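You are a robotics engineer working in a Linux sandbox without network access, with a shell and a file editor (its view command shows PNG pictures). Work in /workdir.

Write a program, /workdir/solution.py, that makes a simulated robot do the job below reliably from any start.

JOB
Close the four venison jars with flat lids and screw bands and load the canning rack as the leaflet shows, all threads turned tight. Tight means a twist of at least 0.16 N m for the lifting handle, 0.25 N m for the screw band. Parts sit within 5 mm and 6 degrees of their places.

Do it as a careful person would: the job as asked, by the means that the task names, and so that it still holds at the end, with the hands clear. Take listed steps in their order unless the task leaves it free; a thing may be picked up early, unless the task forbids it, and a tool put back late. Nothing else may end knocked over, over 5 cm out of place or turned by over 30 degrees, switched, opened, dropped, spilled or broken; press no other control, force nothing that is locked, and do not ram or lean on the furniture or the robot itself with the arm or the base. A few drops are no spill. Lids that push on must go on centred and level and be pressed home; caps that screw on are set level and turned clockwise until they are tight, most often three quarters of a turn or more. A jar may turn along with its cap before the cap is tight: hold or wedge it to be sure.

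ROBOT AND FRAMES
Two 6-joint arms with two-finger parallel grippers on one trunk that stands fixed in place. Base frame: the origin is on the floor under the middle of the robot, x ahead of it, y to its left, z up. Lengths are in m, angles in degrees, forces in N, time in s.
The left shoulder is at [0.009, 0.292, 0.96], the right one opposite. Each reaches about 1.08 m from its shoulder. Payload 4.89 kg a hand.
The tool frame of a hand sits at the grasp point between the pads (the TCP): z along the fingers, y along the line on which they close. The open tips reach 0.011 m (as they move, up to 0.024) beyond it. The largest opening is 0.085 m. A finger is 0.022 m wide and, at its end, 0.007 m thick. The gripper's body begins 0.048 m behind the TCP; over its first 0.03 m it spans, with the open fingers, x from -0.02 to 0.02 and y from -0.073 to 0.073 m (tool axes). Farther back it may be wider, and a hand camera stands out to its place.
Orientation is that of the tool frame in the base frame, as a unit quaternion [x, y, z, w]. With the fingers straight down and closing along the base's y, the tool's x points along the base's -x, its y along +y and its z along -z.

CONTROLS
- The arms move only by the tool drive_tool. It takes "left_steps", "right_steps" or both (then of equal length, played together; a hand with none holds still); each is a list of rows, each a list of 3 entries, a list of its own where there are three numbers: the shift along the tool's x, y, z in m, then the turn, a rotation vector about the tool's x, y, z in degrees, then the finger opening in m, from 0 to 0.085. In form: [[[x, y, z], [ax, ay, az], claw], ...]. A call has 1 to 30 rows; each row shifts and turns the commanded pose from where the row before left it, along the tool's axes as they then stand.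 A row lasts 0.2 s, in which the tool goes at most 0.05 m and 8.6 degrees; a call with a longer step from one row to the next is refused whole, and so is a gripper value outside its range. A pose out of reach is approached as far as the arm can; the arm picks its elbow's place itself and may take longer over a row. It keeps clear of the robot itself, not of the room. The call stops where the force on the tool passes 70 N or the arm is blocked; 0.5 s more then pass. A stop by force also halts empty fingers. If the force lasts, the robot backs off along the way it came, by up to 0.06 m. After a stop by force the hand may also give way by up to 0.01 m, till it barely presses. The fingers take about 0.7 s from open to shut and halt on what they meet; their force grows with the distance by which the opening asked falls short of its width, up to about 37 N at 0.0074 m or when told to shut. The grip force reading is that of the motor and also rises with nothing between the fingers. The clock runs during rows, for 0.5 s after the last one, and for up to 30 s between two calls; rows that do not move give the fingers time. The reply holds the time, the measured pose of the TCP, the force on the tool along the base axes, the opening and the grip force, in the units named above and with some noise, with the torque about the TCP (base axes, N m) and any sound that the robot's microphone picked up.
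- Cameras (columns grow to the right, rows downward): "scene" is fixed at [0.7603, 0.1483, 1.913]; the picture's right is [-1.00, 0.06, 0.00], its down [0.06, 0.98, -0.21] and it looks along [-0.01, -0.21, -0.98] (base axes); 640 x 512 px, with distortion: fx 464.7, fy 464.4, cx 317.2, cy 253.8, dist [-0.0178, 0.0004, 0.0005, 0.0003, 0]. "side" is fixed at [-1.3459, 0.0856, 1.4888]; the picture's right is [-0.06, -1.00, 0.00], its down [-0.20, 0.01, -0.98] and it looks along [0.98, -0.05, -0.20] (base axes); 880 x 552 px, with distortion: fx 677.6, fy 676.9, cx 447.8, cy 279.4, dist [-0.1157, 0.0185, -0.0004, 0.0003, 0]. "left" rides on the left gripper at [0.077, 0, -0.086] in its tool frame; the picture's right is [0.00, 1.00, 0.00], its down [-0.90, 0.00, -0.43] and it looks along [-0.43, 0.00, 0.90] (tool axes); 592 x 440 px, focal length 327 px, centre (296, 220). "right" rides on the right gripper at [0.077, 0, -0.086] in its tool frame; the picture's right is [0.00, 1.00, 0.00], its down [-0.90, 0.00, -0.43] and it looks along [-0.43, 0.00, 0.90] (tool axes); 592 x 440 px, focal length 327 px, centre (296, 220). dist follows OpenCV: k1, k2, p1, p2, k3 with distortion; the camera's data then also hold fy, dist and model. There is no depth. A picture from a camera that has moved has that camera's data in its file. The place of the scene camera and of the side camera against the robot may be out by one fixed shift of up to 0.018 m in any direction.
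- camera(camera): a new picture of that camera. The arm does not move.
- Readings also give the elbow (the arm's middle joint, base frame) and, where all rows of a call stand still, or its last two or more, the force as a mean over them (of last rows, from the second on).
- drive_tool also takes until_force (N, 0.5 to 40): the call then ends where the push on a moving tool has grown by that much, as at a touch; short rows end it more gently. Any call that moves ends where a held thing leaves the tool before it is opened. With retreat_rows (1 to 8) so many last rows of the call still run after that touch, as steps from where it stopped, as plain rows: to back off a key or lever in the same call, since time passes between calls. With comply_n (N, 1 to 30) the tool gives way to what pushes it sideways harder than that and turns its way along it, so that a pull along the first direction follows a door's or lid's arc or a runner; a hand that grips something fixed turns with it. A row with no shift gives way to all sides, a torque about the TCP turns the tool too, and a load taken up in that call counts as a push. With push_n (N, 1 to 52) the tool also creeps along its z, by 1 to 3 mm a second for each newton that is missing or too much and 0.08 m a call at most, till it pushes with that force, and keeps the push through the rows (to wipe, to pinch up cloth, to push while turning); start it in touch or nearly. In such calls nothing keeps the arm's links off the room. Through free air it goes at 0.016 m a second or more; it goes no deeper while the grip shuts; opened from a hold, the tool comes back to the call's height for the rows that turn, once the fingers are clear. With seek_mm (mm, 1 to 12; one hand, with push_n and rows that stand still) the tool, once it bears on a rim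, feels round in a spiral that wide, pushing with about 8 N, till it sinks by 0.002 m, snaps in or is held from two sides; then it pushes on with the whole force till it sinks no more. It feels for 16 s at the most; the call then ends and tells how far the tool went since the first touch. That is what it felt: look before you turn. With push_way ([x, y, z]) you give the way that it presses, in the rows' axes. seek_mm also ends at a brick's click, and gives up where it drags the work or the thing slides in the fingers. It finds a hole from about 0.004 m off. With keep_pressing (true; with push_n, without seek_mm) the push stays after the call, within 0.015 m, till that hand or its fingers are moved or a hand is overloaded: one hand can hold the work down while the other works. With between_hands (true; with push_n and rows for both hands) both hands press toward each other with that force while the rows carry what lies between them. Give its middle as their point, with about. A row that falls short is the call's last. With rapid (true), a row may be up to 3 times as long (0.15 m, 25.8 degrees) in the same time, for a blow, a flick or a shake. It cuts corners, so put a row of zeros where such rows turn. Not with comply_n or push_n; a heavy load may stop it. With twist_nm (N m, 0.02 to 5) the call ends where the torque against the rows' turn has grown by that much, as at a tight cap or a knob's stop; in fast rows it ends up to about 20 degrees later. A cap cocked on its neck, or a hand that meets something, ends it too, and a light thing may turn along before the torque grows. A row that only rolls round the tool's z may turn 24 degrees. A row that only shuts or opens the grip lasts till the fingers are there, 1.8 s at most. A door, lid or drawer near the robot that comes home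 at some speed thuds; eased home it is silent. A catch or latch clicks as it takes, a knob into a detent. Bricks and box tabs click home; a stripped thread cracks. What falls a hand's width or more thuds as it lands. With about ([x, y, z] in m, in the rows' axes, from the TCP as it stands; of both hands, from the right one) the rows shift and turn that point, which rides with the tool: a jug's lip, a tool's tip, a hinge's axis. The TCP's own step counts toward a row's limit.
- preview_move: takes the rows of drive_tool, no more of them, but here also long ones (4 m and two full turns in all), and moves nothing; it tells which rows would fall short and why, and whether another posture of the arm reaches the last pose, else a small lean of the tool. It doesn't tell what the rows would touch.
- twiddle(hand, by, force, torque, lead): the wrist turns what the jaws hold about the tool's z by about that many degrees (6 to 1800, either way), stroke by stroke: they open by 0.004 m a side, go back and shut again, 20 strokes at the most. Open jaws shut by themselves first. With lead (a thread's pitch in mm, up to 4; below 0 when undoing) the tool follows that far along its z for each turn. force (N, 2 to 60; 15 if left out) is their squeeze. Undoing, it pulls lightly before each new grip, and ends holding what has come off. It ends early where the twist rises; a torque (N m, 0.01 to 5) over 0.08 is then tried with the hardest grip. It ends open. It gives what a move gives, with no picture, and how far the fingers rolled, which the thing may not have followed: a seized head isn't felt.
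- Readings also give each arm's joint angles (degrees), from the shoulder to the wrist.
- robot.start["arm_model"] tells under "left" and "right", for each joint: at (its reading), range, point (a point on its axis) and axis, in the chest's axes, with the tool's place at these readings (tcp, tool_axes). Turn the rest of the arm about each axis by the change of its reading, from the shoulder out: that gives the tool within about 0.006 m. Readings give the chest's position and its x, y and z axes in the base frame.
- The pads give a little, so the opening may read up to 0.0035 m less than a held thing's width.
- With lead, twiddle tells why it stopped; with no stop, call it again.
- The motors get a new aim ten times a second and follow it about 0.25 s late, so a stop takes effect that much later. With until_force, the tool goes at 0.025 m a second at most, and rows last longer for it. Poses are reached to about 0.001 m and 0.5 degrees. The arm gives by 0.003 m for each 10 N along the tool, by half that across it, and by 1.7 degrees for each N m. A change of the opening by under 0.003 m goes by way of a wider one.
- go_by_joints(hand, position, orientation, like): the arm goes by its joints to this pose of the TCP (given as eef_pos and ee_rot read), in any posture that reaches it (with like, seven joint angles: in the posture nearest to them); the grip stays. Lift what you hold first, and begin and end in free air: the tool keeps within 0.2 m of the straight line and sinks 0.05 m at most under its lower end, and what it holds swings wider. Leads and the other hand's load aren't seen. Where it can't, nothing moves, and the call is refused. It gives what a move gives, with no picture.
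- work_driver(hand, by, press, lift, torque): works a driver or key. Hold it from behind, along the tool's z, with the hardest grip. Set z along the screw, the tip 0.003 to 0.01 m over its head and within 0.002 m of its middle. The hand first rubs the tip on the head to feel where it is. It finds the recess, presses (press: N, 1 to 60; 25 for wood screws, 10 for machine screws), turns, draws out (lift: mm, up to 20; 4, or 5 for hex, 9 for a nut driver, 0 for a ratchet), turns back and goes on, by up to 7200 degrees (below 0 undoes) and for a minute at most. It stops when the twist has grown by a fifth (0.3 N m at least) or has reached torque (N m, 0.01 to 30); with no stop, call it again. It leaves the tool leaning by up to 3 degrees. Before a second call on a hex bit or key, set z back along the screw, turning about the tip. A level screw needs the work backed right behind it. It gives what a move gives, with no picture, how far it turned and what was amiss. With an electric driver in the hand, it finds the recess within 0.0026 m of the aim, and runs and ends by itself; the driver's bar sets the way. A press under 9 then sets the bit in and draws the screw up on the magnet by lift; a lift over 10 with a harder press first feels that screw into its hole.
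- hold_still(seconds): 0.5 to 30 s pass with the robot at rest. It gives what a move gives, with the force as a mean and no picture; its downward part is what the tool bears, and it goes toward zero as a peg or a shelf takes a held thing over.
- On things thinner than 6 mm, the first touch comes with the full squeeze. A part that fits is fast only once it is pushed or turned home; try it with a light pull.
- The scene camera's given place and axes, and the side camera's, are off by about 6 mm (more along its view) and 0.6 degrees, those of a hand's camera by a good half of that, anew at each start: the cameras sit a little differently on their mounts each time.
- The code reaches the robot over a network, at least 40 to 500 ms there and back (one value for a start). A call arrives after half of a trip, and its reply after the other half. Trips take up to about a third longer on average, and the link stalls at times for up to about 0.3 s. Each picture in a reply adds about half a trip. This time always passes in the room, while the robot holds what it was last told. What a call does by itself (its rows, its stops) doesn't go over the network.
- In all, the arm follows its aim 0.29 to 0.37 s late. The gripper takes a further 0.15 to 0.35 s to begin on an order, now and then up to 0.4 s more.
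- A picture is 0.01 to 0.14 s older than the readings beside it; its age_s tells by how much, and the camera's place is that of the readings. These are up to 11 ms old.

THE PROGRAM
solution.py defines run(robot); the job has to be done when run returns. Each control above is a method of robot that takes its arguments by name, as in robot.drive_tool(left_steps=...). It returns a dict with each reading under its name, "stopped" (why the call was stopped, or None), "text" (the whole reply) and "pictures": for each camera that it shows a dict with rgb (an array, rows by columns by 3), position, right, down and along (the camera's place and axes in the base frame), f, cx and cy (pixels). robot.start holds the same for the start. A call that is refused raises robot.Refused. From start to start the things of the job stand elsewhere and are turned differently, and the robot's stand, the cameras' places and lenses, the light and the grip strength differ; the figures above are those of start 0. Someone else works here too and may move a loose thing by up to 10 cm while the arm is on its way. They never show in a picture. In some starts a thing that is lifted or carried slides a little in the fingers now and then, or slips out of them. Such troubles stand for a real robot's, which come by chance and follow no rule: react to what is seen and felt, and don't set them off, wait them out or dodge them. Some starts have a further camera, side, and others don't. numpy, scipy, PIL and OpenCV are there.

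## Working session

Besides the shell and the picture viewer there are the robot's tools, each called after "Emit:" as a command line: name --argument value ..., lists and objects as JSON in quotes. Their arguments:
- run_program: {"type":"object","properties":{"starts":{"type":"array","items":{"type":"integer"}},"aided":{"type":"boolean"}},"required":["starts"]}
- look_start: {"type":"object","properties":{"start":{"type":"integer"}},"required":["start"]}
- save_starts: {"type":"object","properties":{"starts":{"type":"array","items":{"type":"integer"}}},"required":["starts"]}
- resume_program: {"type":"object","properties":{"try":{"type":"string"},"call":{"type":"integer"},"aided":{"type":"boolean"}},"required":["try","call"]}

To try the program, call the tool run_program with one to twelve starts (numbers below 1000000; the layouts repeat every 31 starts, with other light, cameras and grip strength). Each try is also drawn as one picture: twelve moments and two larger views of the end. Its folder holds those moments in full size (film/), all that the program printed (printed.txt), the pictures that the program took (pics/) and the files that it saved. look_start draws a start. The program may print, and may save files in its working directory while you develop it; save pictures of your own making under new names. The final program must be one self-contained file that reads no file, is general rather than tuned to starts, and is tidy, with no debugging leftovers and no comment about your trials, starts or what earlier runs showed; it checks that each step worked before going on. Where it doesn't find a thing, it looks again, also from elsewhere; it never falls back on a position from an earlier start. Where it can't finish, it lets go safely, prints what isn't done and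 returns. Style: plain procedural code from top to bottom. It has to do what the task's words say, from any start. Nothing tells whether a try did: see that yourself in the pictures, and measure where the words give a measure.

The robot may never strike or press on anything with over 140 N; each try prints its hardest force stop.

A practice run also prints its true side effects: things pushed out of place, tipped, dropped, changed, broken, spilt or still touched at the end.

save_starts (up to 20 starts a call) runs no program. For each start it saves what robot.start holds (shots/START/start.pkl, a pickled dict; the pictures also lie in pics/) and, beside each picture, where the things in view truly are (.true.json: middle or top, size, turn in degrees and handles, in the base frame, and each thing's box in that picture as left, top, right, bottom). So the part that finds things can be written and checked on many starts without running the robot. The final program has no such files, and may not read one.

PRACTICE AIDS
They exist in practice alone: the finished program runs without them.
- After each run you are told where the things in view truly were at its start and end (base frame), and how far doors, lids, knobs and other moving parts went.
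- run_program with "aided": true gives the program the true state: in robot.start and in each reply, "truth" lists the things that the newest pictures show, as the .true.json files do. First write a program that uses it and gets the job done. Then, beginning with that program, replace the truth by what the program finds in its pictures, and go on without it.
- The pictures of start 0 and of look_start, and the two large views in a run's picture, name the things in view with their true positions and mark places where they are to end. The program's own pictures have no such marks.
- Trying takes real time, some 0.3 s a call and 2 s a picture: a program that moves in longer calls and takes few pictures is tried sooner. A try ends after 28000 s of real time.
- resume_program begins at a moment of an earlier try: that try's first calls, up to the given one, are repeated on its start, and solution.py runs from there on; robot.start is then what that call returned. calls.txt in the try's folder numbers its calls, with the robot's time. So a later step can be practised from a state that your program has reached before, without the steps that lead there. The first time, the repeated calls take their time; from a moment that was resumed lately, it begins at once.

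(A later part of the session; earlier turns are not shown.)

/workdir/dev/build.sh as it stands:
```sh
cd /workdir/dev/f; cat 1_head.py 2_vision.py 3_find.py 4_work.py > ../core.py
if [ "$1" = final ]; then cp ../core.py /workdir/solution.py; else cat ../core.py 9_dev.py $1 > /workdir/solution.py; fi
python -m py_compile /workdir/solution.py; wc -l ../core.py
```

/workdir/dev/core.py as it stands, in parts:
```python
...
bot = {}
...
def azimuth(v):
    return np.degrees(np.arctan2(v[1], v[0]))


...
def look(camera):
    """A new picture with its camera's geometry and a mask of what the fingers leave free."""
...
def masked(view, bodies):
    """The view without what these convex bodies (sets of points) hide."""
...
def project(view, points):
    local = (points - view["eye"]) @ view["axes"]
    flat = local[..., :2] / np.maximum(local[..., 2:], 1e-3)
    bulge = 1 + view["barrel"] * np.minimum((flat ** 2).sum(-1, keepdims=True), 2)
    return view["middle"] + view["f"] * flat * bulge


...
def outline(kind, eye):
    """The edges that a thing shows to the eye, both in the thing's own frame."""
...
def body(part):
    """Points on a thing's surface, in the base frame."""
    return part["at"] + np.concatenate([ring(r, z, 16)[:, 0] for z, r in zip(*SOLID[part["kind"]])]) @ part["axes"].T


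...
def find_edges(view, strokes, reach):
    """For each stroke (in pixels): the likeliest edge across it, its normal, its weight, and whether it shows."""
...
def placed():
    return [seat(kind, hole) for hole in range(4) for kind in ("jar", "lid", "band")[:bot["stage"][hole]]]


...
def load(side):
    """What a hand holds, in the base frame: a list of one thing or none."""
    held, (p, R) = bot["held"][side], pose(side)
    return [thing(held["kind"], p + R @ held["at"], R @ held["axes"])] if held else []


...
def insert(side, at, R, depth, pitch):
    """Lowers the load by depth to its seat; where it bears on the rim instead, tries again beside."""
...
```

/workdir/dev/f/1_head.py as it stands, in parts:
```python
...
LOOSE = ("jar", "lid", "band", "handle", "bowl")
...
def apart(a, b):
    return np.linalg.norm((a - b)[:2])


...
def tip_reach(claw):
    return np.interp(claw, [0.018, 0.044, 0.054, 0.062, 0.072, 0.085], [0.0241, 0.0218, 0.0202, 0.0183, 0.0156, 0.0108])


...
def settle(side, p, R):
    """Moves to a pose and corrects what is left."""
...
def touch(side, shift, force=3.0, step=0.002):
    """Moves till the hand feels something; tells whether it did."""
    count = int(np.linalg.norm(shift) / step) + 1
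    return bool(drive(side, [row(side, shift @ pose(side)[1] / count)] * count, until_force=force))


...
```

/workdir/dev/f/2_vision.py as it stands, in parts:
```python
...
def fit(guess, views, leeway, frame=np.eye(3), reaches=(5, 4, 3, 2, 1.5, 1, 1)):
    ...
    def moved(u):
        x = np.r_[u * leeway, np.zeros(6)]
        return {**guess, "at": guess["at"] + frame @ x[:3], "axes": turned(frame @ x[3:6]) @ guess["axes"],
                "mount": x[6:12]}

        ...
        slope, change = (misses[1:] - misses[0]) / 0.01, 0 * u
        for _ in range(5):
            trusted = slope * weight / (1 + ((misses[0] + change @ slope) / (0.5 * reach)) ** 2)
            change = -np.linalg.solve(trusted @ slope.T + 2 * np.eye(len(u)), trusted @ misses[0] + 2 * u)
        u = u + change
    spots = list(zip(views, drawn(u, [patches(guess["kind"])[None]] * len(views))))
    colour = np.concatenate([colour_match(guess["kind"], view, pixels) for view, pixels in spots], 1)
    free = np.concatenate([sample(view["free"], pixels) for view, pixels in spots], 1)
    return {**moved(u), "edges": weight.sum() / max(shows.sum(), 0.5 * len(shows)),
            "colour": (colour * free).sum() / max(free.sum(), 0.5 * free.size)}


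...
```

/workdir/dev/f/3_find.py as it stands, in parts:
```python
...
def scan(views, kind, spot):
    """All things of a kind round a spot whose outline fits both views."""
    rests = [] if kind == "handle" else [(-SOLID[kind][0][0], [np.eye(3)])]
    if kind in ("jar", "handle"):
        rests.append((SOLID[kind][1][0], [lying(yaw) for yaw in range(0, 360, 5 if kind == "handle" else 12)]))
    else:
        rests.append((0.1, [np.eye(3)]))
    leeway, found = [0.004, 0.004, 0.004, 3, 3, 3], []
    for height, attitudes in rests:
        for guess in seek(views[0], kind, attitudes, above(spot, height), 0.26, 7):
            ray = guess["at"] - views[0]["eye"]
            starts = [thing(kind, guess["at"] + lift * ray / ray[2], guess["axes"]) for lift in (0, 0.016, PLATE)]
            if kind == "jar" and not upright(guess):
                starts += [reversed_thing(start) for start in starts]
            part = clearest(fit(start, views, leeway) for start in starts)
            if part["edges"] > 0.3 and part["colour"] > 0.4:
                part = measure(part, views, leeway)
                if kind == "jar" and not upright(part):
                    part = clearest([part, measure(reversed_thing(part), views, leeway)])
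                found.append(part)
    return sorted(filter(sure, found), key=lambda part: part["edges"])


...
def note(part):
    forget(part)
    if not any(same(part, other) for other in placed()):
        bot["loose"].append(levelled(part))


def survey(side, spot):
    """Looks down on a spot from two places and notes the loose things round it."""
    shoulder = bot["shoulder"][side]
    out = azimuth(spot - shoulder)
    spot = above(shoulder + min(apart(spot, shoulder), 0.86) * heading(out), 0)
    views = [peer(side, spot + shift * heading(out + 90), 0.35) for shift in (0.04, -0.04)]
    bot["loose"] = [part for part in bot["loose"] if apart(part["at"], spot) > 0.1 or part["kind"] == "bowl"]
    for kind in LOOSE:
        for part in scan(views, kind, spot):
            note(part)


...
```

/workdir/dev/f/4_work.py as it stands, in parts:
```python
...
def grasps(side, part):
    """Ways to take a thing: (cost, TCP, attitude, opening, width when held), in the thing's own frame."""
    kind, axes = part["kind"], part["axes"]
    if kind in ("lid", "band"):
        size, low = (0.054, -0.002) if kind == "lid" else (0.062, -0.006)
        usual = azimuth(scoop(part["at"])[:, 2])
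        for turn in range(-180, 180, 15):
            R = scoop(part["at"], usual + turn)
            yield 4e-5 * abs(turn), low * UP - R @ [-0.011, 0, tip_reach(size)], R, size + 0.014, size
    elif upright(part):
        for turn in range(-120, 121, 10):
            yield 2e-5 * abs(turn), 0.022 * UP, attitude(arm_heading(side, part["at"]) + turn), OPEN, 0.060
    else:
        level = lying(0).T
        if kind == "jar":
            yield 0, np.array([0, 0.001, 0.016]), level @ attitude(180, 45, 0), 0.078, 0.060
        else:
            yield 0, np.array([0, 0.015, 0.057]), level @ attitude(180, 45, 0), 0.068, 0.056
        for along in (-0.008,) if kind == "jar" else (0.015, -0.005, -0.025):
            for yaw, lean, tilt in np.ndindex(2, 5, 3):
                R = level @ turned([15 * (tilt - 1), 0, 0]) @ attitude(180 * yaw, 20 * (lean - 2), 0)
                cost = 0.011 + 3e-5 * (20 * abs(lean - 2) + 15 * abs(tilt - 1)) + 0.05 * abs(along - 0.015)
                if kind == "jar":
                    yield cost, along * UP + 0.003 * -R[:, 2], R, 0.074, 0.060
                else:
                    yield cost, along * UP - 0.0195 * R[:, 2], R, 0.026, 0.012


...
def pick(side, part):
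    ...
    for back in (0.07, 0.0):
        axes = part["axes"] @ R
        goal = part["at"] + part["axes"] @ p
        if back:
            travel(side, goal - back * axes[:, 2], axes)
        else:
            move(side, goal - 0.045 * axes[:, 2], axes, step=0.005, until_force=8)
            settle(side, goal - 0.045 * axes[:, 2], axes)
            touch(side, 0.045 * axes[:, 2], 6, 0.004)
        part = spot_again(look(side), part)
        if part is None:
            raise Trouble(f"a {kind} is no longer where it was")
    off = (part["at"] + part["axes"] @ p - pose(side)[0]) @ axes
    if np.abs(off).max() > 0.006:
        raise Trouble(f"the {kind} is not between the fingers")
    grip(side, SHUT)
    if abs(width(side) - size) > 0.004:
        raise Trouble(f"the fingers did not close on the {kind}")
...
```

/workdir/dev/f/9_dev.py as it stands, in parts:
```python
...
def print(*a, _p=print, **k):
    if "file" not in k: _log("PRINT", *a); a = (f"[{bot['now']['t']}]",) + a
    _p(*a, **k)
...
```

View /tmp/a.png

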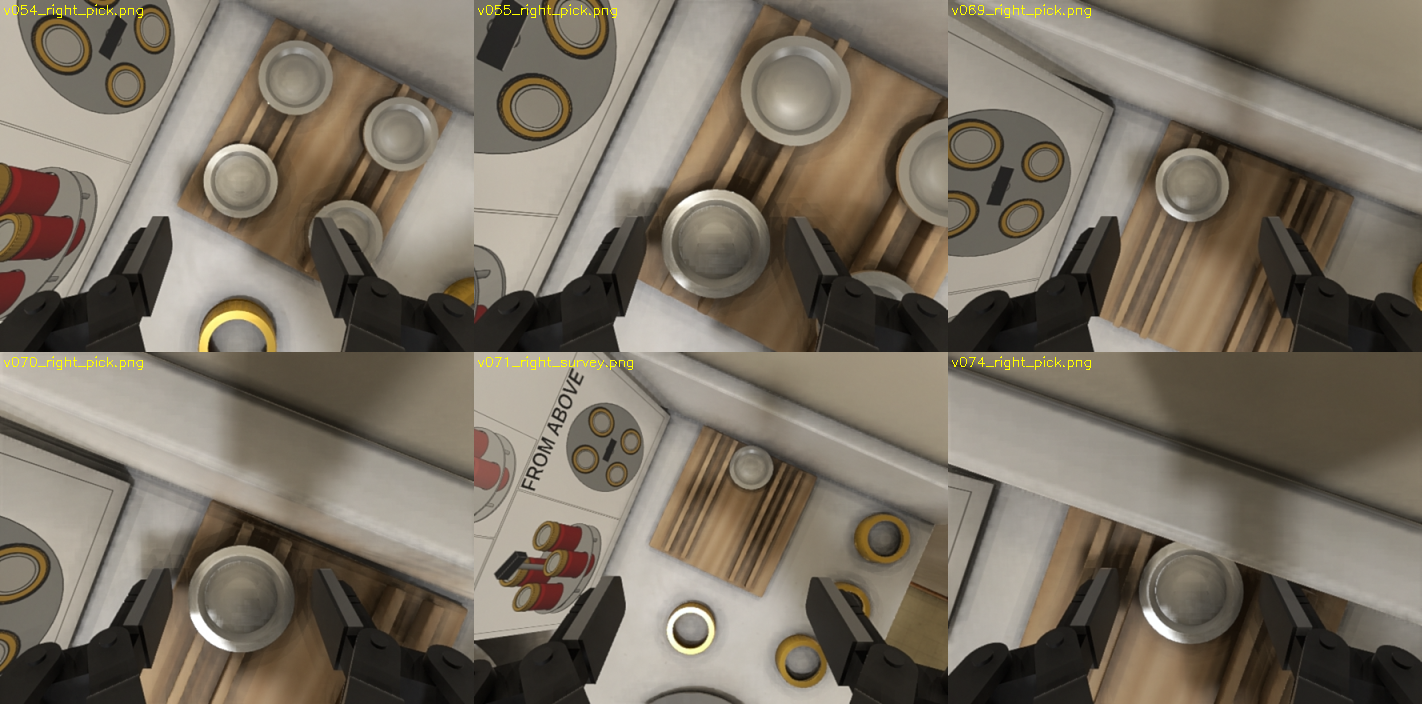

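```bash
mkdir -p /workdir/dev/g; cd /workdir/dev; cat > off.py <<'E'
"""offline helpers for dev-hook pickles"""
import sys, pickle, glob, cv2, numpy as np, importlib
sys.path.insert(0, '/workdir/dev')
import core as C
np.set_printoptions(precision=4, suppress=True, linewidth=200)
class Fake:
    def __init__(s, pic): s.pic = pic
    def camera(s, camera): return {"pictures": {camera: s.pic}}
def get(run, n):
    f = glob.glob(f'/workdir/runs/{run}*/v{n:03d}_*.pkl')[0] if isinstance(n, int) else n
    d = pickle.load(open(f, 'rb')); rgb = cv2.imread(f[:-4] + '.png')[:, :, ::-1]
    C.bot.clear(); C.bot.update(d['bot']); C.bot['now'] = d['r']; C.bot['robot'] = Fake({**d['pic'], 'rgb': rgb})
    cam = f.split('/')[-1].split('_')[1]
    v = C.look(cam); v['rgb'] = rgb.copy(); v['truth'] = d['truth']; v['cam'] = cam; v['file'] = f
    return v
def draw(v, parts, s=2, mask=True):
    im = cv2.resize(v['rgb'][:, :, ::-1], None, fx=s, fy=s, interpolation=cv2.INTER_CUBIC)
    if mask:
        m = cv2.resize(v['free'], None, fx=s, fy=s, interpolation=cv2.INTER_NEAREST) < .5
        im[m] = (im[m] * 0.6 + np.array([60, 0, 0])).astype(np.uint8)
    for p in parts:
        sh = C.outline(p['kind'], (v['eye'] - p['at']) @ p['axes'])
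        px = C.project(v, p['at'] + sh @ p['axes'].T)
        at, n, w, sh = C.find_edges(v, px, 1)
        for q, ww, ss in zip(px.mean(1), w, sh):
            if ss: cv2.circle(im, (int((q[0] + .5) * s), int((q[1] + .5) * s)), 1, (0, 255, 0) if ww > .35 else (0, 0, 255), -1)
    return im
def fmt(p):
    if not p: return 'None'
    return f"{p['kind']} {p['at']} az {C.azimuth(-p['axes'][:,2]):.0f} tilt {np.degrees(np.arccos(np.clip(p['axes'][2,2],-1,1))):.1f} e {p.get('edges',0):.2f} c {p.get('colour',0):.2f}"
E
cat > g/t1.py <<'E'
import sys; sys.path.insert(0,'/workdir/dev')
from off import *
ims=[]
for n in (44,45):
    v=get('023',n); v=C.masked(v,[C.body(p) for p in C.placed()+C.load('left')])
    ims.append(draw(v,[C.bot['rack']],1.3))
v=get('023',8); ims.append(draw(v,[C.bot['rack']],1.3))
v=get('023',56); ims.append(draw(v,[C.bot['rack']],1.3))
cv2.imwrite('/tmp/a.png',np.vstack([np.hstack(ims[:2]),np.hstack(ims[2:])]))
E
python g/t1.py
```

```text
(no output)
```

View /tmp/a.png

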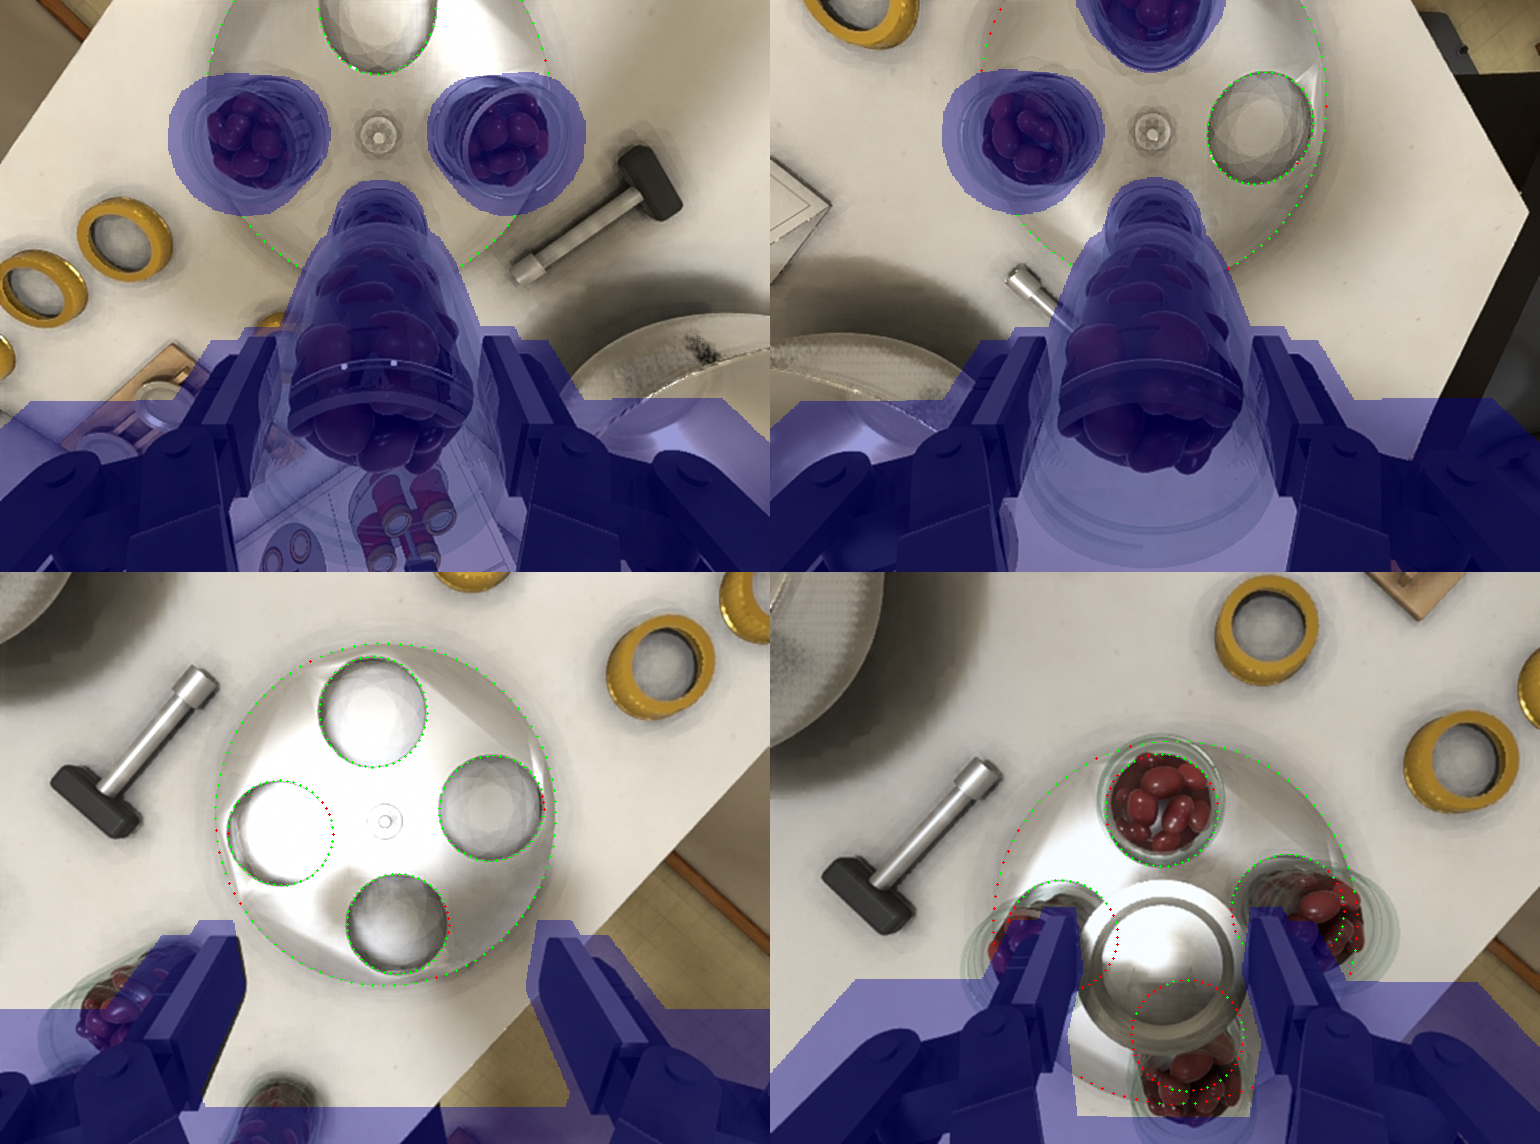

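```bash
cd /workdir/dev/f; python - <<'E'
import re
def sub(f,a,b):
    s=open(f).read(); assert s.count(a)==1,(f,a,s.count(a)); open(f,'w').write(s.replace(a,b))
sub('2_vision.py','''    return {**moved(u), "edges": weight.sum() / max(shows.sum(), 0.5 * len(shows)),''','''    must_show = 0.18 if guess["kind"] == "rack" else 0.5
    return {**moved(u), "edges": weight.sum() / max(shows.sum(), must_show * len(shows)),''')
sub('3_find.py','''    return sorted(filter(sure, found), key=lambda part: part["edges"])''','''    least = (0.42, 0.72) if kind == "jar" else (0.53, 0.6)
    return [part for part in found if part["edges"] > least[0] and part["colour"] > least[1]]''')
sub('3_find.py','''    bot["loose"] = [part for part in bot["loose"] if apart(part["at"], spot) > 0.1 or part["kind"] == "bowl"]
    for kind in LOOSE:
        for part in scan(views, kind, spot):
            note(part)
''','''    bot["loose"] = [part for part in bot["loose"] if apart(part["at"], spot) > 0.1 or part["kind"] == "bowl"]
    for kind in LOOSE:
        for part in sorted(scan(views, kind, spot), key=lambda part: part["edges"]):
            note(part)
''')
sub('4_work.py','''(0.054, -0.002) if kind == "lid" else (0.062, -0.006)''','''(0.054, -0.005) if kind == "lid" else (0.062, -0.003)''')
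sub('4_work.py','''R @ [-0.011, 0, tip_reach(size)]''','''R @ [-0.008, 0, tip_reach(size)]''')
sub('4_work.py','''            touch(side, 0.045 * axes[:, 2], 6, 0.004)
''','''            if not touch(side, 0.045 * axes[:, 2], 6, 0.004):
                settle(side, goal, axes)
''')
E
cd ..; bash build.sh; cat > summ.py <<'E'
import sys,re,glob
for r in sys.argv[1:]:
  for d in sorted(glob.glob(f'/workdir/runs/{r}*')):
    L=open(d+'/log.txt').read().split('\n'); print('==',d.split('/')[-1], L[-2][:60])
    for i,l in enumerate(L):
        if 'STEP' in l: step=l
        if 'PRINT' in l and 'Done' not in l: print('  ',l[:110],'|',step.split('STEP')[1][:40] if 'step' in dir() else '')
        elif '-> None' in l or 'calibrate False' in l: print('  ',L[i-1].split('look')[-1],l[:80])
E
```

```text
1079 ../core.py
```

Emit:
run_program --starts '[2,3,4,6]' --aided true

```text
start 2: the program ran to its end; ended at 1504 s after 779 calls; force stops 0; side effects: none; picture: runs/024_start2/film.png
truly, at the start (base frame, m): canning rack middle [0.585, -0.016, 0.938], turned -42.0 degrees; venison jar middle [0.488, 0.137, 0.96], turned -44.0 degrees; flat lid middle [0.878, -0.129, 0.932], turned -47.0 degrees; venison jar middle [0.383, 0.074, 0.96], turned -54.0 degrees; flat lid middle [0.937, -0.192, 0.932], turned -47.0 degrees; venison jar middle [0.406, 0.213, 0.96], turned 102.0 degrees; flat lid middle [0.814, -0.189, 0.932], turned -47.0 degrees; venison jar middle [0.559, 0.29, 0.96], turned 179.0 degrees; flat lid middle [0.873, -0.252, 0.932], turned -47.0 degrees; lifting handle middle [0.645, 0.136, 0.923], turned 43.0 degrees; screw band middle [0.669, -0.2, 0.922], turned -48.0 degrees; screw band middle [0.712, -0.274, 0.922], turned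 -36.0 degrees; screw band middle [0.776, -0.351, 0.922], turned -118.0 degrees; screw band middle [0.758, -0.086, 0.922], turned -23.0 degrees; ribbed draining board middle [0.876, -0.191, 0.922], turned -47.0 degrees; steel mixing bowl middle [0.792, 0.227, 0.976], turned -45.0 degrees
truly, at the end (base frame, m): canning rack middle [0.585, -0.016, 0.938], turned -43.0 degrees; venison jar middle [0.65, -0.012, 0.966], turned -86.0 degrees; flat lid middle [0.587, -0.083, 1.011], turned -86.0 degrees; venison jar middle [0.587, -0.083, 0.966], turned -73.0 degrees; flat lid middle [0.52, -0.019, 1.011], turned -90.0 degrees; venison jar middle [0.582, 0.049, 0.966], turned 54.0 degrees; flat lid middle [0.65, -0.012, 1.011], turned -109.0 degrees; venison jar middle [0.52, -0.019, 0.966], turned 124.0 degrees; flat lid middle [0.582, 0.049, 1.011], turned -101.0 degrees; lifting handle middle [0.585, -0.016, 1.009], turned -136.0 degrees; screw band middle [0.65, -0.012, 1.008], turned 170.0 degrees; screw band middle [0.582, 0.049, 1.008], turned -169.0 degrees; screw band middle [0.52, -0.019, 1.008], turned 118.0 degrees; screw band middle [0.587, -0.083, 1.008], turned 153.0 degrees; kitchen scale tare button middle [0.381, 0.629, 0.933], slid to -0.0 (shut 0.0, open 0.002); measuring jug middle [0.664, 0.552, 0.986], turned 115.0 degrees
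truly, parts that move: kitchen scale tare button slides from 0 (shut) to 2 (open) mm: -0 at the start, -0 to -0 on the way, -0 at the end
[1503.5] Done.

start 3: the program ran to its end; ended at 1798 s after 855 calls; force stops 0; side effects: none; picture: runs/024_start3/film.png
truly, at the start (base frame, m): canning rack middle [0.686, 0.023, 0.938], turned -45.0 degrees; venison jar middle [0.466, 0.101, 0.96], turned -174.0 degrees; flat lid middle [0.969, -0.102, 0.932], turned -45.0 degrees; venison jar middle [0.596, 0.17, 0.96], turned 26.0 degrees; flat lid middle [1.03, -0.162, 0.932], turned -45.0 degrees; venison jar middle [0.504, 0.251, 0.96], turned 70.0 degrees; flat lid middle [0.907, -0.164, 0.932], turned -45.0 degrees; venison jar middle [0.616, 0.273, 0.96], turned 140.0 degrees; flat lid middle [0.968, -0.225, 0.932], turned -45.0 degrees; lifting handle middle [0.751, 0.171, 0.923], turned 43.0 degrees; screw band middle [0.715, -0.169, 0.922], turned -47.0 degrees; screw band middle [0.797, -0.241, 0.922], turned 125.0 degrees; screw band middle [0.858, -0.334, 0.922], turned -95.0 degrees; screw band middle [0.836, -0.062, 0.922], turned -65.0 degrees
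truly, at the end (base frame, m): canning rack middle [0.687, 0.023, 0.938], turned -46.0 degrees; venison jar middle [0.687, 0.09, 0.966], turned 138.0 degrees; flat lid middle [0.688, -0.042, 1.011], turned -116.0 degrees; venison jar middle [0.753, 0.021, 0.966], turned 16.0 degrees; flat lid middle [0.621, 0.025, 1.011], turned -100.0 degrees; venison jar middle [0.622, 0.025, 0.966], turned 20.0 degrees; flat lid middle [0.753, 0.021, 1.011], turned -112.0 degrees; venison jar middle [0.688, -0.042, 0.966], turned 77.0 degrees; flat lid middle [0.687, 0.09, 1.011], turned -95.0 degrees; lifting handle middle [0.687, 0.023, 1.009], turned -136.0 degrees; screw band middle [0.753, 0.021, 1.008], turned 158.0 degrees; screw band middle [0.687, 0.09, 1.008], turned -23.0 degrees; screw band middle [0.622, 0.025, 1.008], turned 138.0 degrees; screw band middle [0.688, -0.042, 1.008], turned 79.0 degrees; kitchen scale tare button middle [0.487, 0.664, 0.933], slid to -0.0 (shut 0.0, open 0.002)
truly, parts that move: kitchen scale tare button slides from 0 (shut) to 2 (open) mm: -0 at the start, -0 to -0 on the way, -0 at the end
[601.6] While laying a lid: the lid is not centred on its jar.
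[1798.2] Done.

start 4: the program ran to its end; ended at 1680 s after 809 calls; force stops 0; side effects: none; picture: runs/024_start4/film.png
truly, at the start (base frame, m): canning rack middle [0.667, 0.0, 0.938], turned -43.0 degrees; venison jar middle [0.495, 0.127, 0.96], turned -28.0 degrees; flat lid middle [0.953, -0.084, 0.932], turned -31.0 degrees; venison jar middle [0.614, 0.179, 0.96], turned 30.0 degrees; flat lid middle [1.026, -0.128, 0.932], turned -31.0 degrees; venison jar middle [0.51, 0.261, 0.96], turned 83.0 degrees; flat lid middle [0.907, -0.159, 0.932], turned -31.0 degrees; venison jar middle [0.679, 0.311, 0.96], turned 146.0 degrees; flat lid middle [0.98, -0.204, 0.932], turned -31.0 degrees; lifting handle middle [0.824, 0.074, 0.923], turned 31.0 degrees; screw band middle [0.752, -0.166, 0.922], turned -63.0 degrees; screw band middle [0.811, -0.234, 0.922], turned -41.0 degrees; screw band middle [0.876, -0.318, 0.922], turned 151.0 degrees; screw band middle [0.806, -0.089, 0.922], turned -41.0 degrees
truly, at the end (base frame, m): canning rack middle [0.667, 0.0, 0.938], turned -44.0 degrees; venison jar middle [0.669, -0.066, 0.966], turned -90.0 degrees; flat lid middle [0.669, -0.065, 1.011], turned -117.0 degrees; venison jar middle [0.734, 0.002, 0.966], turned -18.0 degrees; flat lid middle [0.604, 0.0, 1.011], turned -93.0 degrees; venison jar middle [0.667, 0.066, 0.966], turned 26.0 degrees; flat lid middle [0.733, 0.002, 1.011], turned -128.0 degrees; venison jar middle [0.604, -0.001, 0.966], turned 85.0 degrees; flat lid middle [0.667, 0.066, 1.011], turned -87.0 degrees; lifting handle middle [0.667, 0.0, 1.009], turned -130.0 degrees; screw band middle [0.734, 0.002, 1.008], turned 155.0 degrees; screw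 band middle [0.669, -0.066, 1.008], turned 162.0 degrees; screw band middle [0.667, 0.066, 1.008], turned 19.0 degrees; screw band middle [0.604, -0.001, 1.008], turned 50.0 degrees
[896.1] While screwing a band on: a band is no longer where it was.
[1679.6] Done.

start 6: the program ran to its end; ended at 1586 s after 832 calls; force stops 0; side effects: none; picture: runs/024_start6/film.png
truly, at the start (base frame, m): canning rack middle [0.679, 0.023, 0.938], turned -43.0 degrees; venison jar middle [0.49, 0.129, 0.96], turned -70.0 degrees; flat lid middle [0.964, -0.092, 0.932], turned -57.0 degrees; venison jar middle [0.581, 0.2, 0.96], turned 37.0 degrees; flat lid middle [1.012, -0.164, 0.932], turned -57.0 degrees; venison jar middle [0.464, 0.326, 0.96], turned 93.0 degrees; flat lid middle [0.891, -0.14, 0.932], turned -57.0 degrees; venison jar middle [0.646, 0.347, 0.96], turned -179.0 degrees; flat lid middle [0.938, -0.212, 0.932], turned -57.0 degrees; lifting handle middle [0.751, 0.171, 0.923], turned 43.0 degrees; screw band middle [0.738, -0.158, 0.922], turned -64.0 degrees; screw band middle [0.807, -0.242, 0.922], turned -32.0 degrees; screw band middle [0.884, -0.313, 0.922], turned -26.0 degrees; screw band middle [0.81, -0.069, 0.922], turned -37.0 degrees
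truly, at the end (base frame, m): canning rack middle [0.68, 0.023, 0.938], turned -44.0 degrees; venison jar middle [0.68, -0.043, 0.966], turned -127.0 degrees; flat lid middle [0.68, -0.042, 1.011], turned -138.0 degrees; venison jar middle [0.746, 0.026, 0.966], turned -24.0 degrees; flat lid middle [0.617, 0.022, 1.011], turned -113.0 degrees; venison jar middle [0.617, 0.022, 0.966], turned 29.0 degrees; flat lid middle [0.746, 0.026, 1.011], turned -115.0 degrees; venison jar middle [0.678, 0.089, 0.966], turned 99.0 degrees; flat lid middle [0.678, 0.09, 1.011], turned -117.0 degrees; lifting handle middle [0.68, 0.023, 1.009], turned -134.0 degrees; screw band middle [0.746, 0.026, 1.008], turned 158.0 degrees; screw band middle [0.68, -0.043, 1.008], turned 173.0 degrees; screw band middle [0.678, 0.089, 1.008], turned -175.0 degrees; screw band middle [0.617, 0.022, 1.008], turned 51.0 degrees; kitchen scale tare button middle [0.487, 0.664, 0.933], slid to -0.0 (shut 0.0, open 0.002)
truly, parts that move: kitchen scale tare button slides from 0 (shut) to 2 (open) mm: -0 at the start, -0 to -0 on the way, -0 at the end
[1585.9] Done.
```

```bash
cd /workdir; python dev/summ.py 024; grep -n "STEP" runs/024_start3/log.txt | cut -c1-120; grep -B22 -A22 "PRINT While" runs/024_start3/log.txt | cut -c1-190
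```

```text
== 024_start2 [1503.5 1526] PRINT Done.
== 024_start3 [1798.2 1789] PRINT Done.
   [601.6 615] PRINT While laying a lid: the lid is not centred on its jar. |  #200 laying a lid 1 [2, 1, 1, 1] loose 
== 024_start4 [1679.6 1648] PRINT Done.
    v090_right_pick [896.1 892]   again band -> None 
   [896.1 892] PRINT While screwing a band on: a band is no longer where it was. |  #430 screwing a band on 2 [3, 3, 2, 2] 
== 024_start6 [1585.9 1634] PRINT Done.
    v108_left_checkrack [1410.9 1488]   again rack -> None 
48:[169.2 252] STEP #56 loading a jar 0 [0, 0, 0, 0] loose bababababohajajajajalilili
62:[232.8 291] STEP #86 loading a jar 1 [1, 0, 0, 0] loose bababababohajajajalilili
76:[280.5 333] STEP #112 loading a jar 2 [1, 1, 0, 0] loose bababababohajajalilili
90:[329.2 375] STEP #139 loading a jar 3 [1, 1, 1, 0] loose bababababohajalilili
104:[377.7 408] STEP #166 laying a lid 0 [1, 1, 1, 1] loose bababababohalilili
119:[439.4 460] STEP #200 laying a lid 1 [2, 1, 1, 1] loose bababababohalili
179:[609.6 637] STEP #315 laying a lid 1 [2, 1, 1, 1] loose bababababohalili
194:[665.2 694] STEP #345 laying a lid 2 [2, 2, 1, 1] loose bababababohali
209:[713.6 744] STEP #373 laying a lid 3 [2, 2, 2, 1] loose bababababoha
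270:[941.0 1019] STEP #444 screwing a band on 0 [2, 2, 2, 2] loose bababababoha
291:[1036.0 1115] STEP #492 screwing a band on 1 [3, 2, 2, 2] loose babababoha
312:[1146.2 1217] STEP #547 screwing a band on 2 [3, 3, 2, 2] loose bababoha
332:[1246.4 1342] STEP #597 screwing a band on 3 [3, 3, 3, 2] loose baboha
353:[1342.6 1418] STEP #644 tightening a band 0 [3, 3, 3, 3] loose boha
364:[1396.8 1461] STEP #668 tightening a band 1 [4, 3, 3, 3] loose boha
379:[1471.4 1520] STEP #703 tightening a band 2 [4, 4, 3, 3] loose boha
394:[1552.7 1590] STEP #743 tightening a band 3 [4, 4, 4, 3] loose boha
405:[1603.4 1628] STEP #766 fitting the handle None [4, 4, 4, 4] loose boha
421:[1669.5 1671] STEP #796 fitting the handle None [4, 4, 4, 4] loose bo
[533.9 532]   load lid [ 0.6844 -0.044   1.0201] az -65 tilt 0.4 e 0.00 c 0.00 err [ 0.4 -0.   0.1] ttilt 1 tool [-5.1 -0.4 15.7]
[542.5]   #266 touch<insert right {'until_force': 3} [0.6839, -0.0436, 1.032] F [0.1, 0.8, 1.0] M [-0.04, 0.02, 0.0] w 0.054 row 8 (right hand): the force on the tool changed by as muc
[543.7 542] look v062_right_insert
[543.7 545]   load lid [ 0.6856 -0.0431  1.0209] az -30 tilt 0.3 e 0.00 c 0.00 err [ 0.6 -0.1  0.9] ttilt 0 tool [-5.1 -0.4 15.7]
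[552.6]   #273 touch<insert right {'until_force': 3} [0.6848, -0.0436, 1.0325] F [0.5, 0.0, 1.1] M [-0.02, 0.0, 0.0] w 0.054 row 7 (right hand): the force on the tool changed by as muc
[553.9 553] look v063_right_insert
[553.9 556]   load lid [ 0.6874 -0.0427  1.02  ] az 148 tilt 0.3 e 0.00 c 0.00 err [0.4 0.3 1. ] ttilt 0 tool [-5.1 -0.4 15.7]
[562.3]   #280 touch<insert right {'until_force': 3} [0.6847, -0.0419, 1.0345] F [-0.7, 0.2, 0.2] M [-0.03, 0.05, 0.04] w 0.054 row 5 (right hand): the force on the tool changed by as muc
[563.5 563] look v064_right_insert
[563.5 568]   load lid [ 0.6877 -0.0411  1.0213] az 129 tilt 0.5 e 0.00 c 0.00 err [ 0.7 -0.1  0.3] ttilt 0 tool [-5.1 -0.4 15.7]
[572.2]   #287 touch<insert right {'until_force': 3} [0.6837, -0.0404, 1.0348] F [0.9, 0.4, 0.8] M [0.0, 0.01, 0.0] w 0.054 row 5 (right hand): the force on the tool changed by as muc
[573.4 577] look v065_right_insert
[573.4 579]   load lid [ 0.6857 -0.0402  1.0205] az 119 tilt 0.2 e 0.00 c 0.00 err [0.7 0.8 0.5] ttilt 0 tool [-5.1 -0.4 15.7]
[578.2]   #291 touch<insert right {'until_force': 3} [0.683, -0.04, 1.0349] F [1.1, 0.6, 1.3] M [-0.05, 0.02, 0.02] w 0.054 row 6 (right hand): the force on the tool changed by as muc
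[579.5 586] look v066_right_insert
[579.5 589]   load lid [ 0.6852 -0.04    1.0209] az 59 tilt 0.1 e 0.00 c 0.00 err [ 0.2 -0.   0.9] ttilt 0 tool [-5.1 -0.4 15.7]
[587.9]   #298 touch<insert right {'until_force': 3} [0.6812, -0.0395, 1.0347] F [-0.2, -0.2, 0.3] M [-0.03, 0.01, 0.01] w 0.054 row 5 (right hand): the force on the tool changed by as muc
[589.2 599] look v067_right_insert
[589.2 602]   load lid [ 0.6836 -0.0396  1.0207] az -106 tilt 0.1 e 0.00 c 0.00 err [0.6 0.4 0.7] ttilt 0 tool [-5.1 -0.4 15.7]
[598.7]   #305 touch<insert right {'until_force': 3} [0.681, -0.0419, 1.0308] F [0.9, -0.3, 0.1] M [-0.04, 0.0, -0.01] w 0.054 row 10 (right hand): the force on the tool changed by as mu
[601.6 615] look v068_right_cover
[601.6 615]   again lid -> lid [ 0.6879 -0.042   1.0123] az -180 tilt 0.0 e 0.72 c 1.00 err [-0.1 -0.   1.3] ttilt 0 moved [2.9 0.3 0.7]
[601.6 615] PRINT While laying a lid: the lid is not centred on its jar.
[607.7 620] look v069_right_survey
[609.6 622] look v070_right_survey
[609.6 628]   scan jar [0.6212 0.0227 0.9652] az -71 tilt 1.4 e 0.49 c 0.95 err [ 1.2 -0.3 -0.8] ttilt 0
[609.6 628]   scan jar [0.6865 0.089  0.9646] az -89 tilt 0.0 e 0.49 c 0.87 err [ 0.5  0.  -1.4] ttilt 0
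[609.6 632]   scan lid [ 0.6878 -0.0426  1.0113] az -24 tilt 1.2 e 0.71 c 1.00 err [-0.2 -0.6  0.3] ttilt 0
[609.6 632]   scan lid [0.7524 0.0208 1.0111] az 42 tilt 1.1 e 0.72 c 1.00 err [ 0.4 -0.2  0.1] ttilt 0
[609.6 634]   scan band [ 0.7151 -0.1699  0.9211] az 137 tilt 0.9 e 0.70 c 1.00 err [ 0.1 -0.9 -0.9] ttilt 0
[609.6 634]   scan band [ 0.7961 -0.2413  0.9222] az 129 tilt 1.1 e 0.69 c 1.00 err [-0.9 -0.3  0.2] ttilt 0
[609.6 637] STEP #315 laying a lid 1 [2, 1, 1, 1] loose bababababohalili
[623.4 644] look v071_right_pick
[623.4 645]   again lid -> lid [ 0.6876 -0.0422  1.0124] az -180 tilt 0.0 e 0.74 c 1.00 err [-0.4 -0.2  1.4] ttilt 0 moved [-0.1  0.4  1.1]
[634.2]   #323 touch<pick right {'until_force': 6} [0.6872, -0.042, 1.0293] F [0.1, -0.6, 0.2] M [-0.01, -0.03, 0.02] w 0.0686 
[636.7 656] look v072_right_pick
[636.7 656]   again lid -> lid [ 0.6883 -0.0418  1.012 ] az -180 tilt 0.0 e 0.76 c 1.00 err [0.3 0.2 1. ] ttilt 0 moved [ 0.6  0.4 -0.3]
[639.7 659]   grip 0.0 0.0543 25.7
[645.2 667] look v073_right_cover
[645.2 668]   load lid [ 0.6249 -0.0379  1.0544] az -111 tilt 0.5 e 0.00 c 0.00 err [-0.1  0.1  0.4] ttilt 0 tool [-5.2 -0.3 16.5]
[645.2 668]   again jar -> jar [ 0.6869 -0.0419  0.9655] az -180 tilt 0.0 e 0.52 c 1.00 err [ 0.9  0.1 -0.5] ttilt 0 moved [ 1.9  0.4 -0.6]
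[653.5 678] look v074_right_insert
[653.5 679]   load lid [ 0.6872 -0.0421  1.0364] az 111 tilt 0.5 e 0.00 c 0.00 err [0.2 0.9 0.4] ttilt 0 tool [-5.3 -0.4 16.6]
[662.5]   #342 touch<insert right {'until_force': 3} [0.6842, -0.0421, 1.0315] F [-0.1, 0.5, 0.4] M [-0.01, 0.02, 0.01] w 0.0543 row 10 (right hand): the force on the tool changed by as mu
[665.2 693] look v075_right_cover
```

View /workdir/runs/024_start3/film.png

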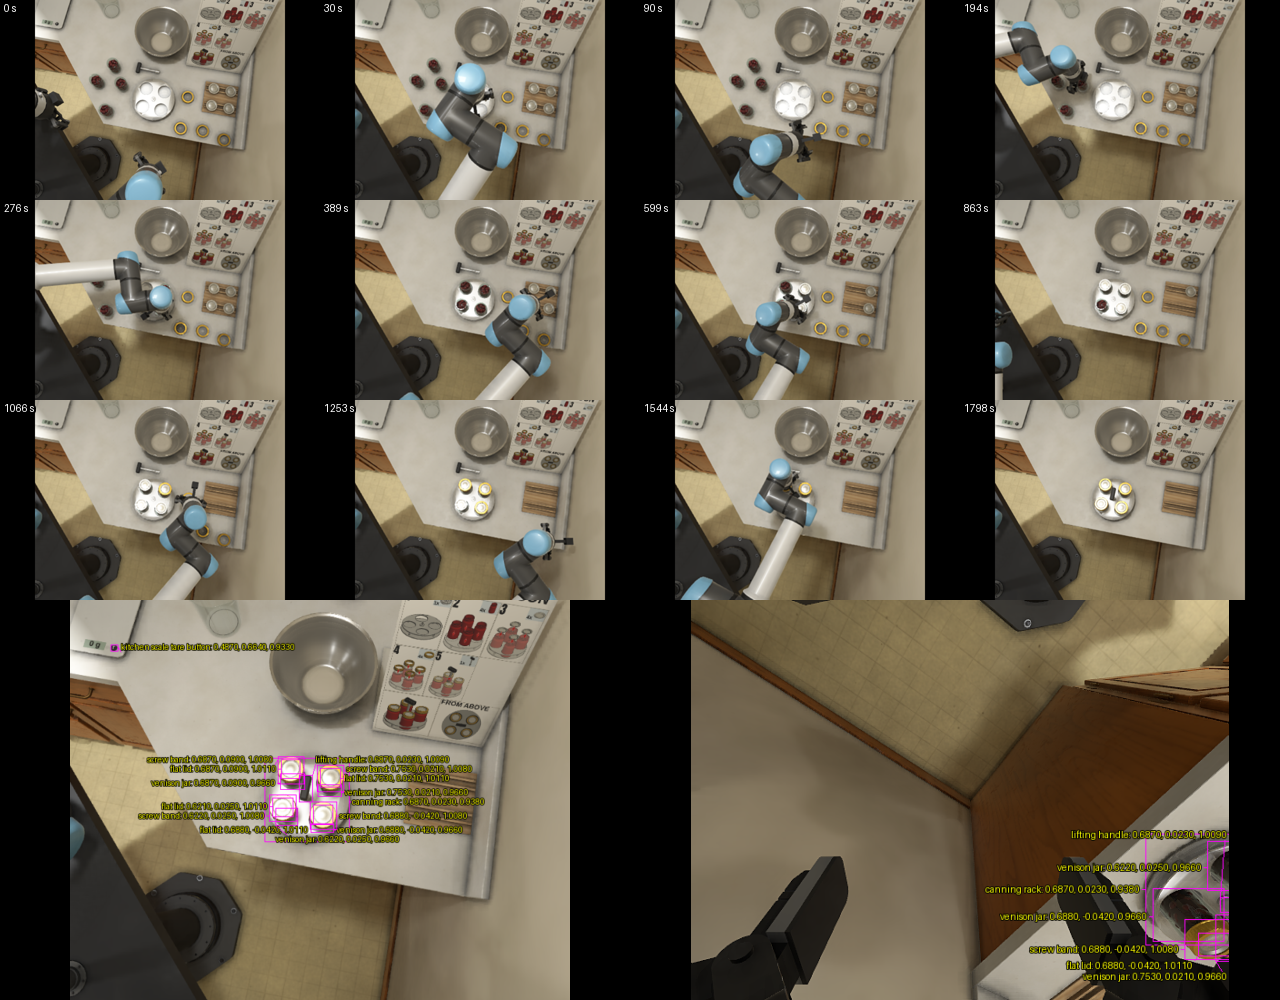

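```bash
cd /workdir; cat > dev/g/ins.py <<'E'
import sys,re,glob
kind=sys.argv[1]
for r in sys.argv[2:]:
  for d in sorted(glob.glob(f'/workdir/runs/{r}*')):
    L=open(d+'/log.txt').read().split('\n'); print('==',d.split('/')[-1]); on=False; out=''
    for l in L:
        if 'STEP' in l:
            if out: print(out)
            on = kind in l.split('loose')[0]; out=''
        if not on: continue
        if ' load ' in l: tool=l.split('tool')[-1]; 
        if 'again' in l and 'err' in l and ('again jar' in l and kind=='lid' or 'again lid' in l and kind=='band on'): out+=' tgt'+re.search(r'err (\[.*?\])',l).group(1)
        if 'touch<insert' in l:
            p=eval(re.search(r"\} (\[.*?\])",l).group(1))
            if 'tool' not in out: out+=' tool'+tool
            out+=f' {p[2]:.4f}'
        if 'PRINT' in l: out+=' !!'+l.split(':')[-1]
    if out: print(out)
E
python dev/g/ins.py lid 024; python dev/g/ins.py "band on" 024; python dev/g/ins.py "a jar" 024 | head -12; sed -n 1,47p runs/024_start3/log.txt | grep scan | cut -c1-150
```

```text
== 024_start2
 tgt[ 0.7  0.1 -0.3] tool [-4.9  0.2 16.6] 1.0296
 tgt[ 0.1 -0.  -1.2] tool [-5.3  0.1 16.1] 1.0296
 tgt[ 0.7 -0.2 -0.4] tool [-5.2  0.1 15.7] 1.0311 1.0347 1.0351 1.0316 1.0302
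 tgt[ 0.6  0.1 -0.2] tool [-5.4  0.1 15.2] 1.0317 1.0320 1.0359 1.0307 1.0305 1.0316 1.0309 1.0294
== 024_start3
 tgt[ 0.6 -0.6 -0. ] tool [-6.4 -0.4 15.7] 1.0293
 tgt[-0.  -0.3  0.3] tool [-4.6 -0.4 16.4] 1.0317 1.0324 1.0320 1.0315 1.0310 1.0314 1.0320 1.0325 1.0345 1.0348 1.0349 1.0347 1.0308 !! the lid is not centred on its jar.
 tgt[ 0.9  0.1 -0.5] tool [-5.3 -0.4 16.6] 1.0315
 tgt[ 0.1 -0.2 -0.8] tool [-5.7 -0.4 16. ] 1.0307
 tgt[0.5 0.3 0.4] tool [-3.9 -0.4 16.6] 1.0276
== 024_start4
 tgt[ 0.1 -0.  -0.3] tool [-6.9 -0.1 15.7] 1.0304
 tgt[ 0.5 -0.5 -1. ] tool [-6.3 -0.1 17. ] 1.0315
 tgt[-0.2 -0.4 -0.3] tool [-5.6 -0.1 16.6] 1.0311
 tgt[0.4 0.1 0.1] tool [-4.7 -0.2 16.5] 1.0292
== 024_start6
 tgt[ 0.7  0.3 -0. ] tool [-5.9 -0.2 17.1] 1.0302
 tgt[-1.5 -0.2  0.1] tool [-5.5 -0.5 16. ] 1.0292
 tgt[ 0.8 -0.3  0.1] tool [-6.  -0.3 15.9] 1.0316
 tgt[ 0.4 -0.3  0.2] tool [-5.4 -0.3 16.3] 1.0339 1.0318 1.0343 1.0301
== 024_start2
 tgt[ 0.2 -0.4  1.3] tool [-7.4  0.1 15. ] 1.0306
 tgt[0.2 0.2 1.5] tool [-6.4  0.2 14.6] 1.0297
 tgt[-0.3 -0.2  1.5] tool [-6.5  0.1 15.2] 1.0300
 tgt[-0.4  0.2  1.4] tool [-5.9  0.1 14.8] 1.0298
== 024_start3
 tgt[-0.1  0.3  1.1] tool [-6.5 -0.3 14.9] 1.0296
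 tgt[-0.3 -0.3  1.2] tool [-7.1 -0.3 15.7] 1.0310
 tgt[ 0.5 -0.1  1.3] tool [-7.1 -0.4 14.4] 1.0297
 tgt[-0.4  0.3  1.1] tool [-6.4 -0.4 14.9] 1.0300
== 024_start4
 tgt[-0.3 -0.4  2. ] tool [-5.6 -0.1 14.3] 1.0295
 tgt[ 0.3 -0.5  1.8] tool [-7.8 -0.  14.3] 1.0305
 !! a band is no longer where it was.
 tgt[-0.2  0.3  1.7] tool [-5.1 -0.2 13.9] 1.0291
 tgt[-0.3  0.2  1.9] tool [-6.3 -0.1 11.9] 1.0280
== 024_start6
 tgt[-0.2 -0.1  1.5] tool [-6.  -0.3 15.6] 1.0306
 tgt[-0.5 -0.2  1.3] tool [-6.7 -0.3 16.2] 1.0312
 tgt[-0.4  0.3  1.5] tool [-7.1 -0.3 16. ] 1.0312
 tgt[-0.2  0.5  1.5] tool [-6.5 -0.3 15.6] 1.0307
== 024_start2
 tool [ 0.3 -0.1 22.8] 0.9888
 tool [-0.9 -0.1 23.1] 0.9879
 tool [-0.2  0.  23. ] 0.9878
 tool [-0.4 -0.1 22.4] 0.9882
== 024_start3
 tool [-0.7 -0.2 23.1] 0.9883
 tool [-0.2 -0.4 23.9] 0.9887
 tool [-1.1 -0.3 23. ] 0.9880
 tool [-0.6 -0.3 24.1] 0.9890
== 024_start4
 tool [-0.8 -0.5 21.7] 0.9873
[91.5 122]   scan band [ 0.7158 -0.1695  0.921 ] az -114 tilt 2.2 e 0.69 c 0.75 err [ 0.8 -0.5 -1. ] ttilt 0
[91.5 122]   scan band [ 0.7973 -0.2415  0.9209] az 175 tilt 1.6 e 0.69 c 1.00 err [ 0.3 -0.5 -1.1] ttilt 0
[91.5 122]   scan band [ 0.8373 -0.0628  0.9208] az -149 tilt 1.4 e 0.70 c 1.00 err [ 1.3 -0.8 -1.2] ttilt 0
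[105.9 151]   scan lid [ 0.9695 -0.1025  0.932 ] az -16 tilt 0.8 e 0.73 c 1.00 err [ 0.5 -0.5 -0. ] ttilt 0
[105.9 151]   scan lid [ 0.9071 -0.1647  0.9327] az -39 tilt 1.1 e 0.71 c 1.00 err [ 0.1 -0.7  0.7] ttilt 0
[105.9 151]   scan lid [ 0.968  -0.2255  0.9325] az -66 tilt 1.0 e 0.66 c 1.00 err [-0.  -0.5  0.5] ttilt 0
[105.9 154]   scan band [ 0.7967 -0.2404  0.9219] az 93 tilt 1.9 e 0.68 c 1.00 err [-0.3  0.6 -0.1] ttilt 0
[105.9 154]   scan band [ 0.8564 -0.3333  0.9227] az 114 tilt 1.5 e 0.69 c 1.00 err [-1.6  0.7  0.7] ttilt 0
[134.5 188]   scan band [ 0.8359 -0.0626  0.9217] az 94 tilt 0.9 e 0.67 c 1.00 err [-0.1 -0.6 -0.3] ttilt 0
[134.5 194]   scan bowl [0.899  0.2595 1.0395] az 153 tilt 0.9 e 0.65 c 1.00 err [ 1.  -2.5 63.5] ttilt 0
[134.5 194]   scan bowl [0.899  0.2595 1.0395] az 153 tilt 0.9 e 0.65 c 1.00 err [ 1.  -2.5 63.5] ttilt 0
[153.1 214]   scan jar [0.6158 0.2731 0.9568] az -21 tilt 0.7 e 0.51 c 0.92 err [-0.2  0.1 -3.2] ttilt 0
[153.1 214]   scan jar [0.5949 0.1697 0.9576] az -144 tilt 5.4 e 0.47 c 0.82 err [-1.1 -0.3 -2.4] ttilt 0
[153.1 222]   scan handle [0.7513 0.1699 0.9188] az -47 tilt 92.0 e 0.66 c 1.00 err [ 0.3 -1.1 -4.2] ttilt 90
[169.2 240]   scan jar [0.5045 0.2508 0.9602] az -129 tilt 0.2 e 0.53 c 0.96 err [ 0.5 -0.2  0.2] ttilt 0
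[169.2 240]   scan jar [0.596  0.1699 0.9596] az 168 tilt 0.4 e 0.52 c 0.93 err [ 0.  -0.1 -0.4] ttilt 0
[169.2 240]   scan jar [0.4654 0.101  0.9573] az 176 tilt 0.3 e 0.48 c 0.97 err [-0.6 -0.  -2.7] ttilt 0
```

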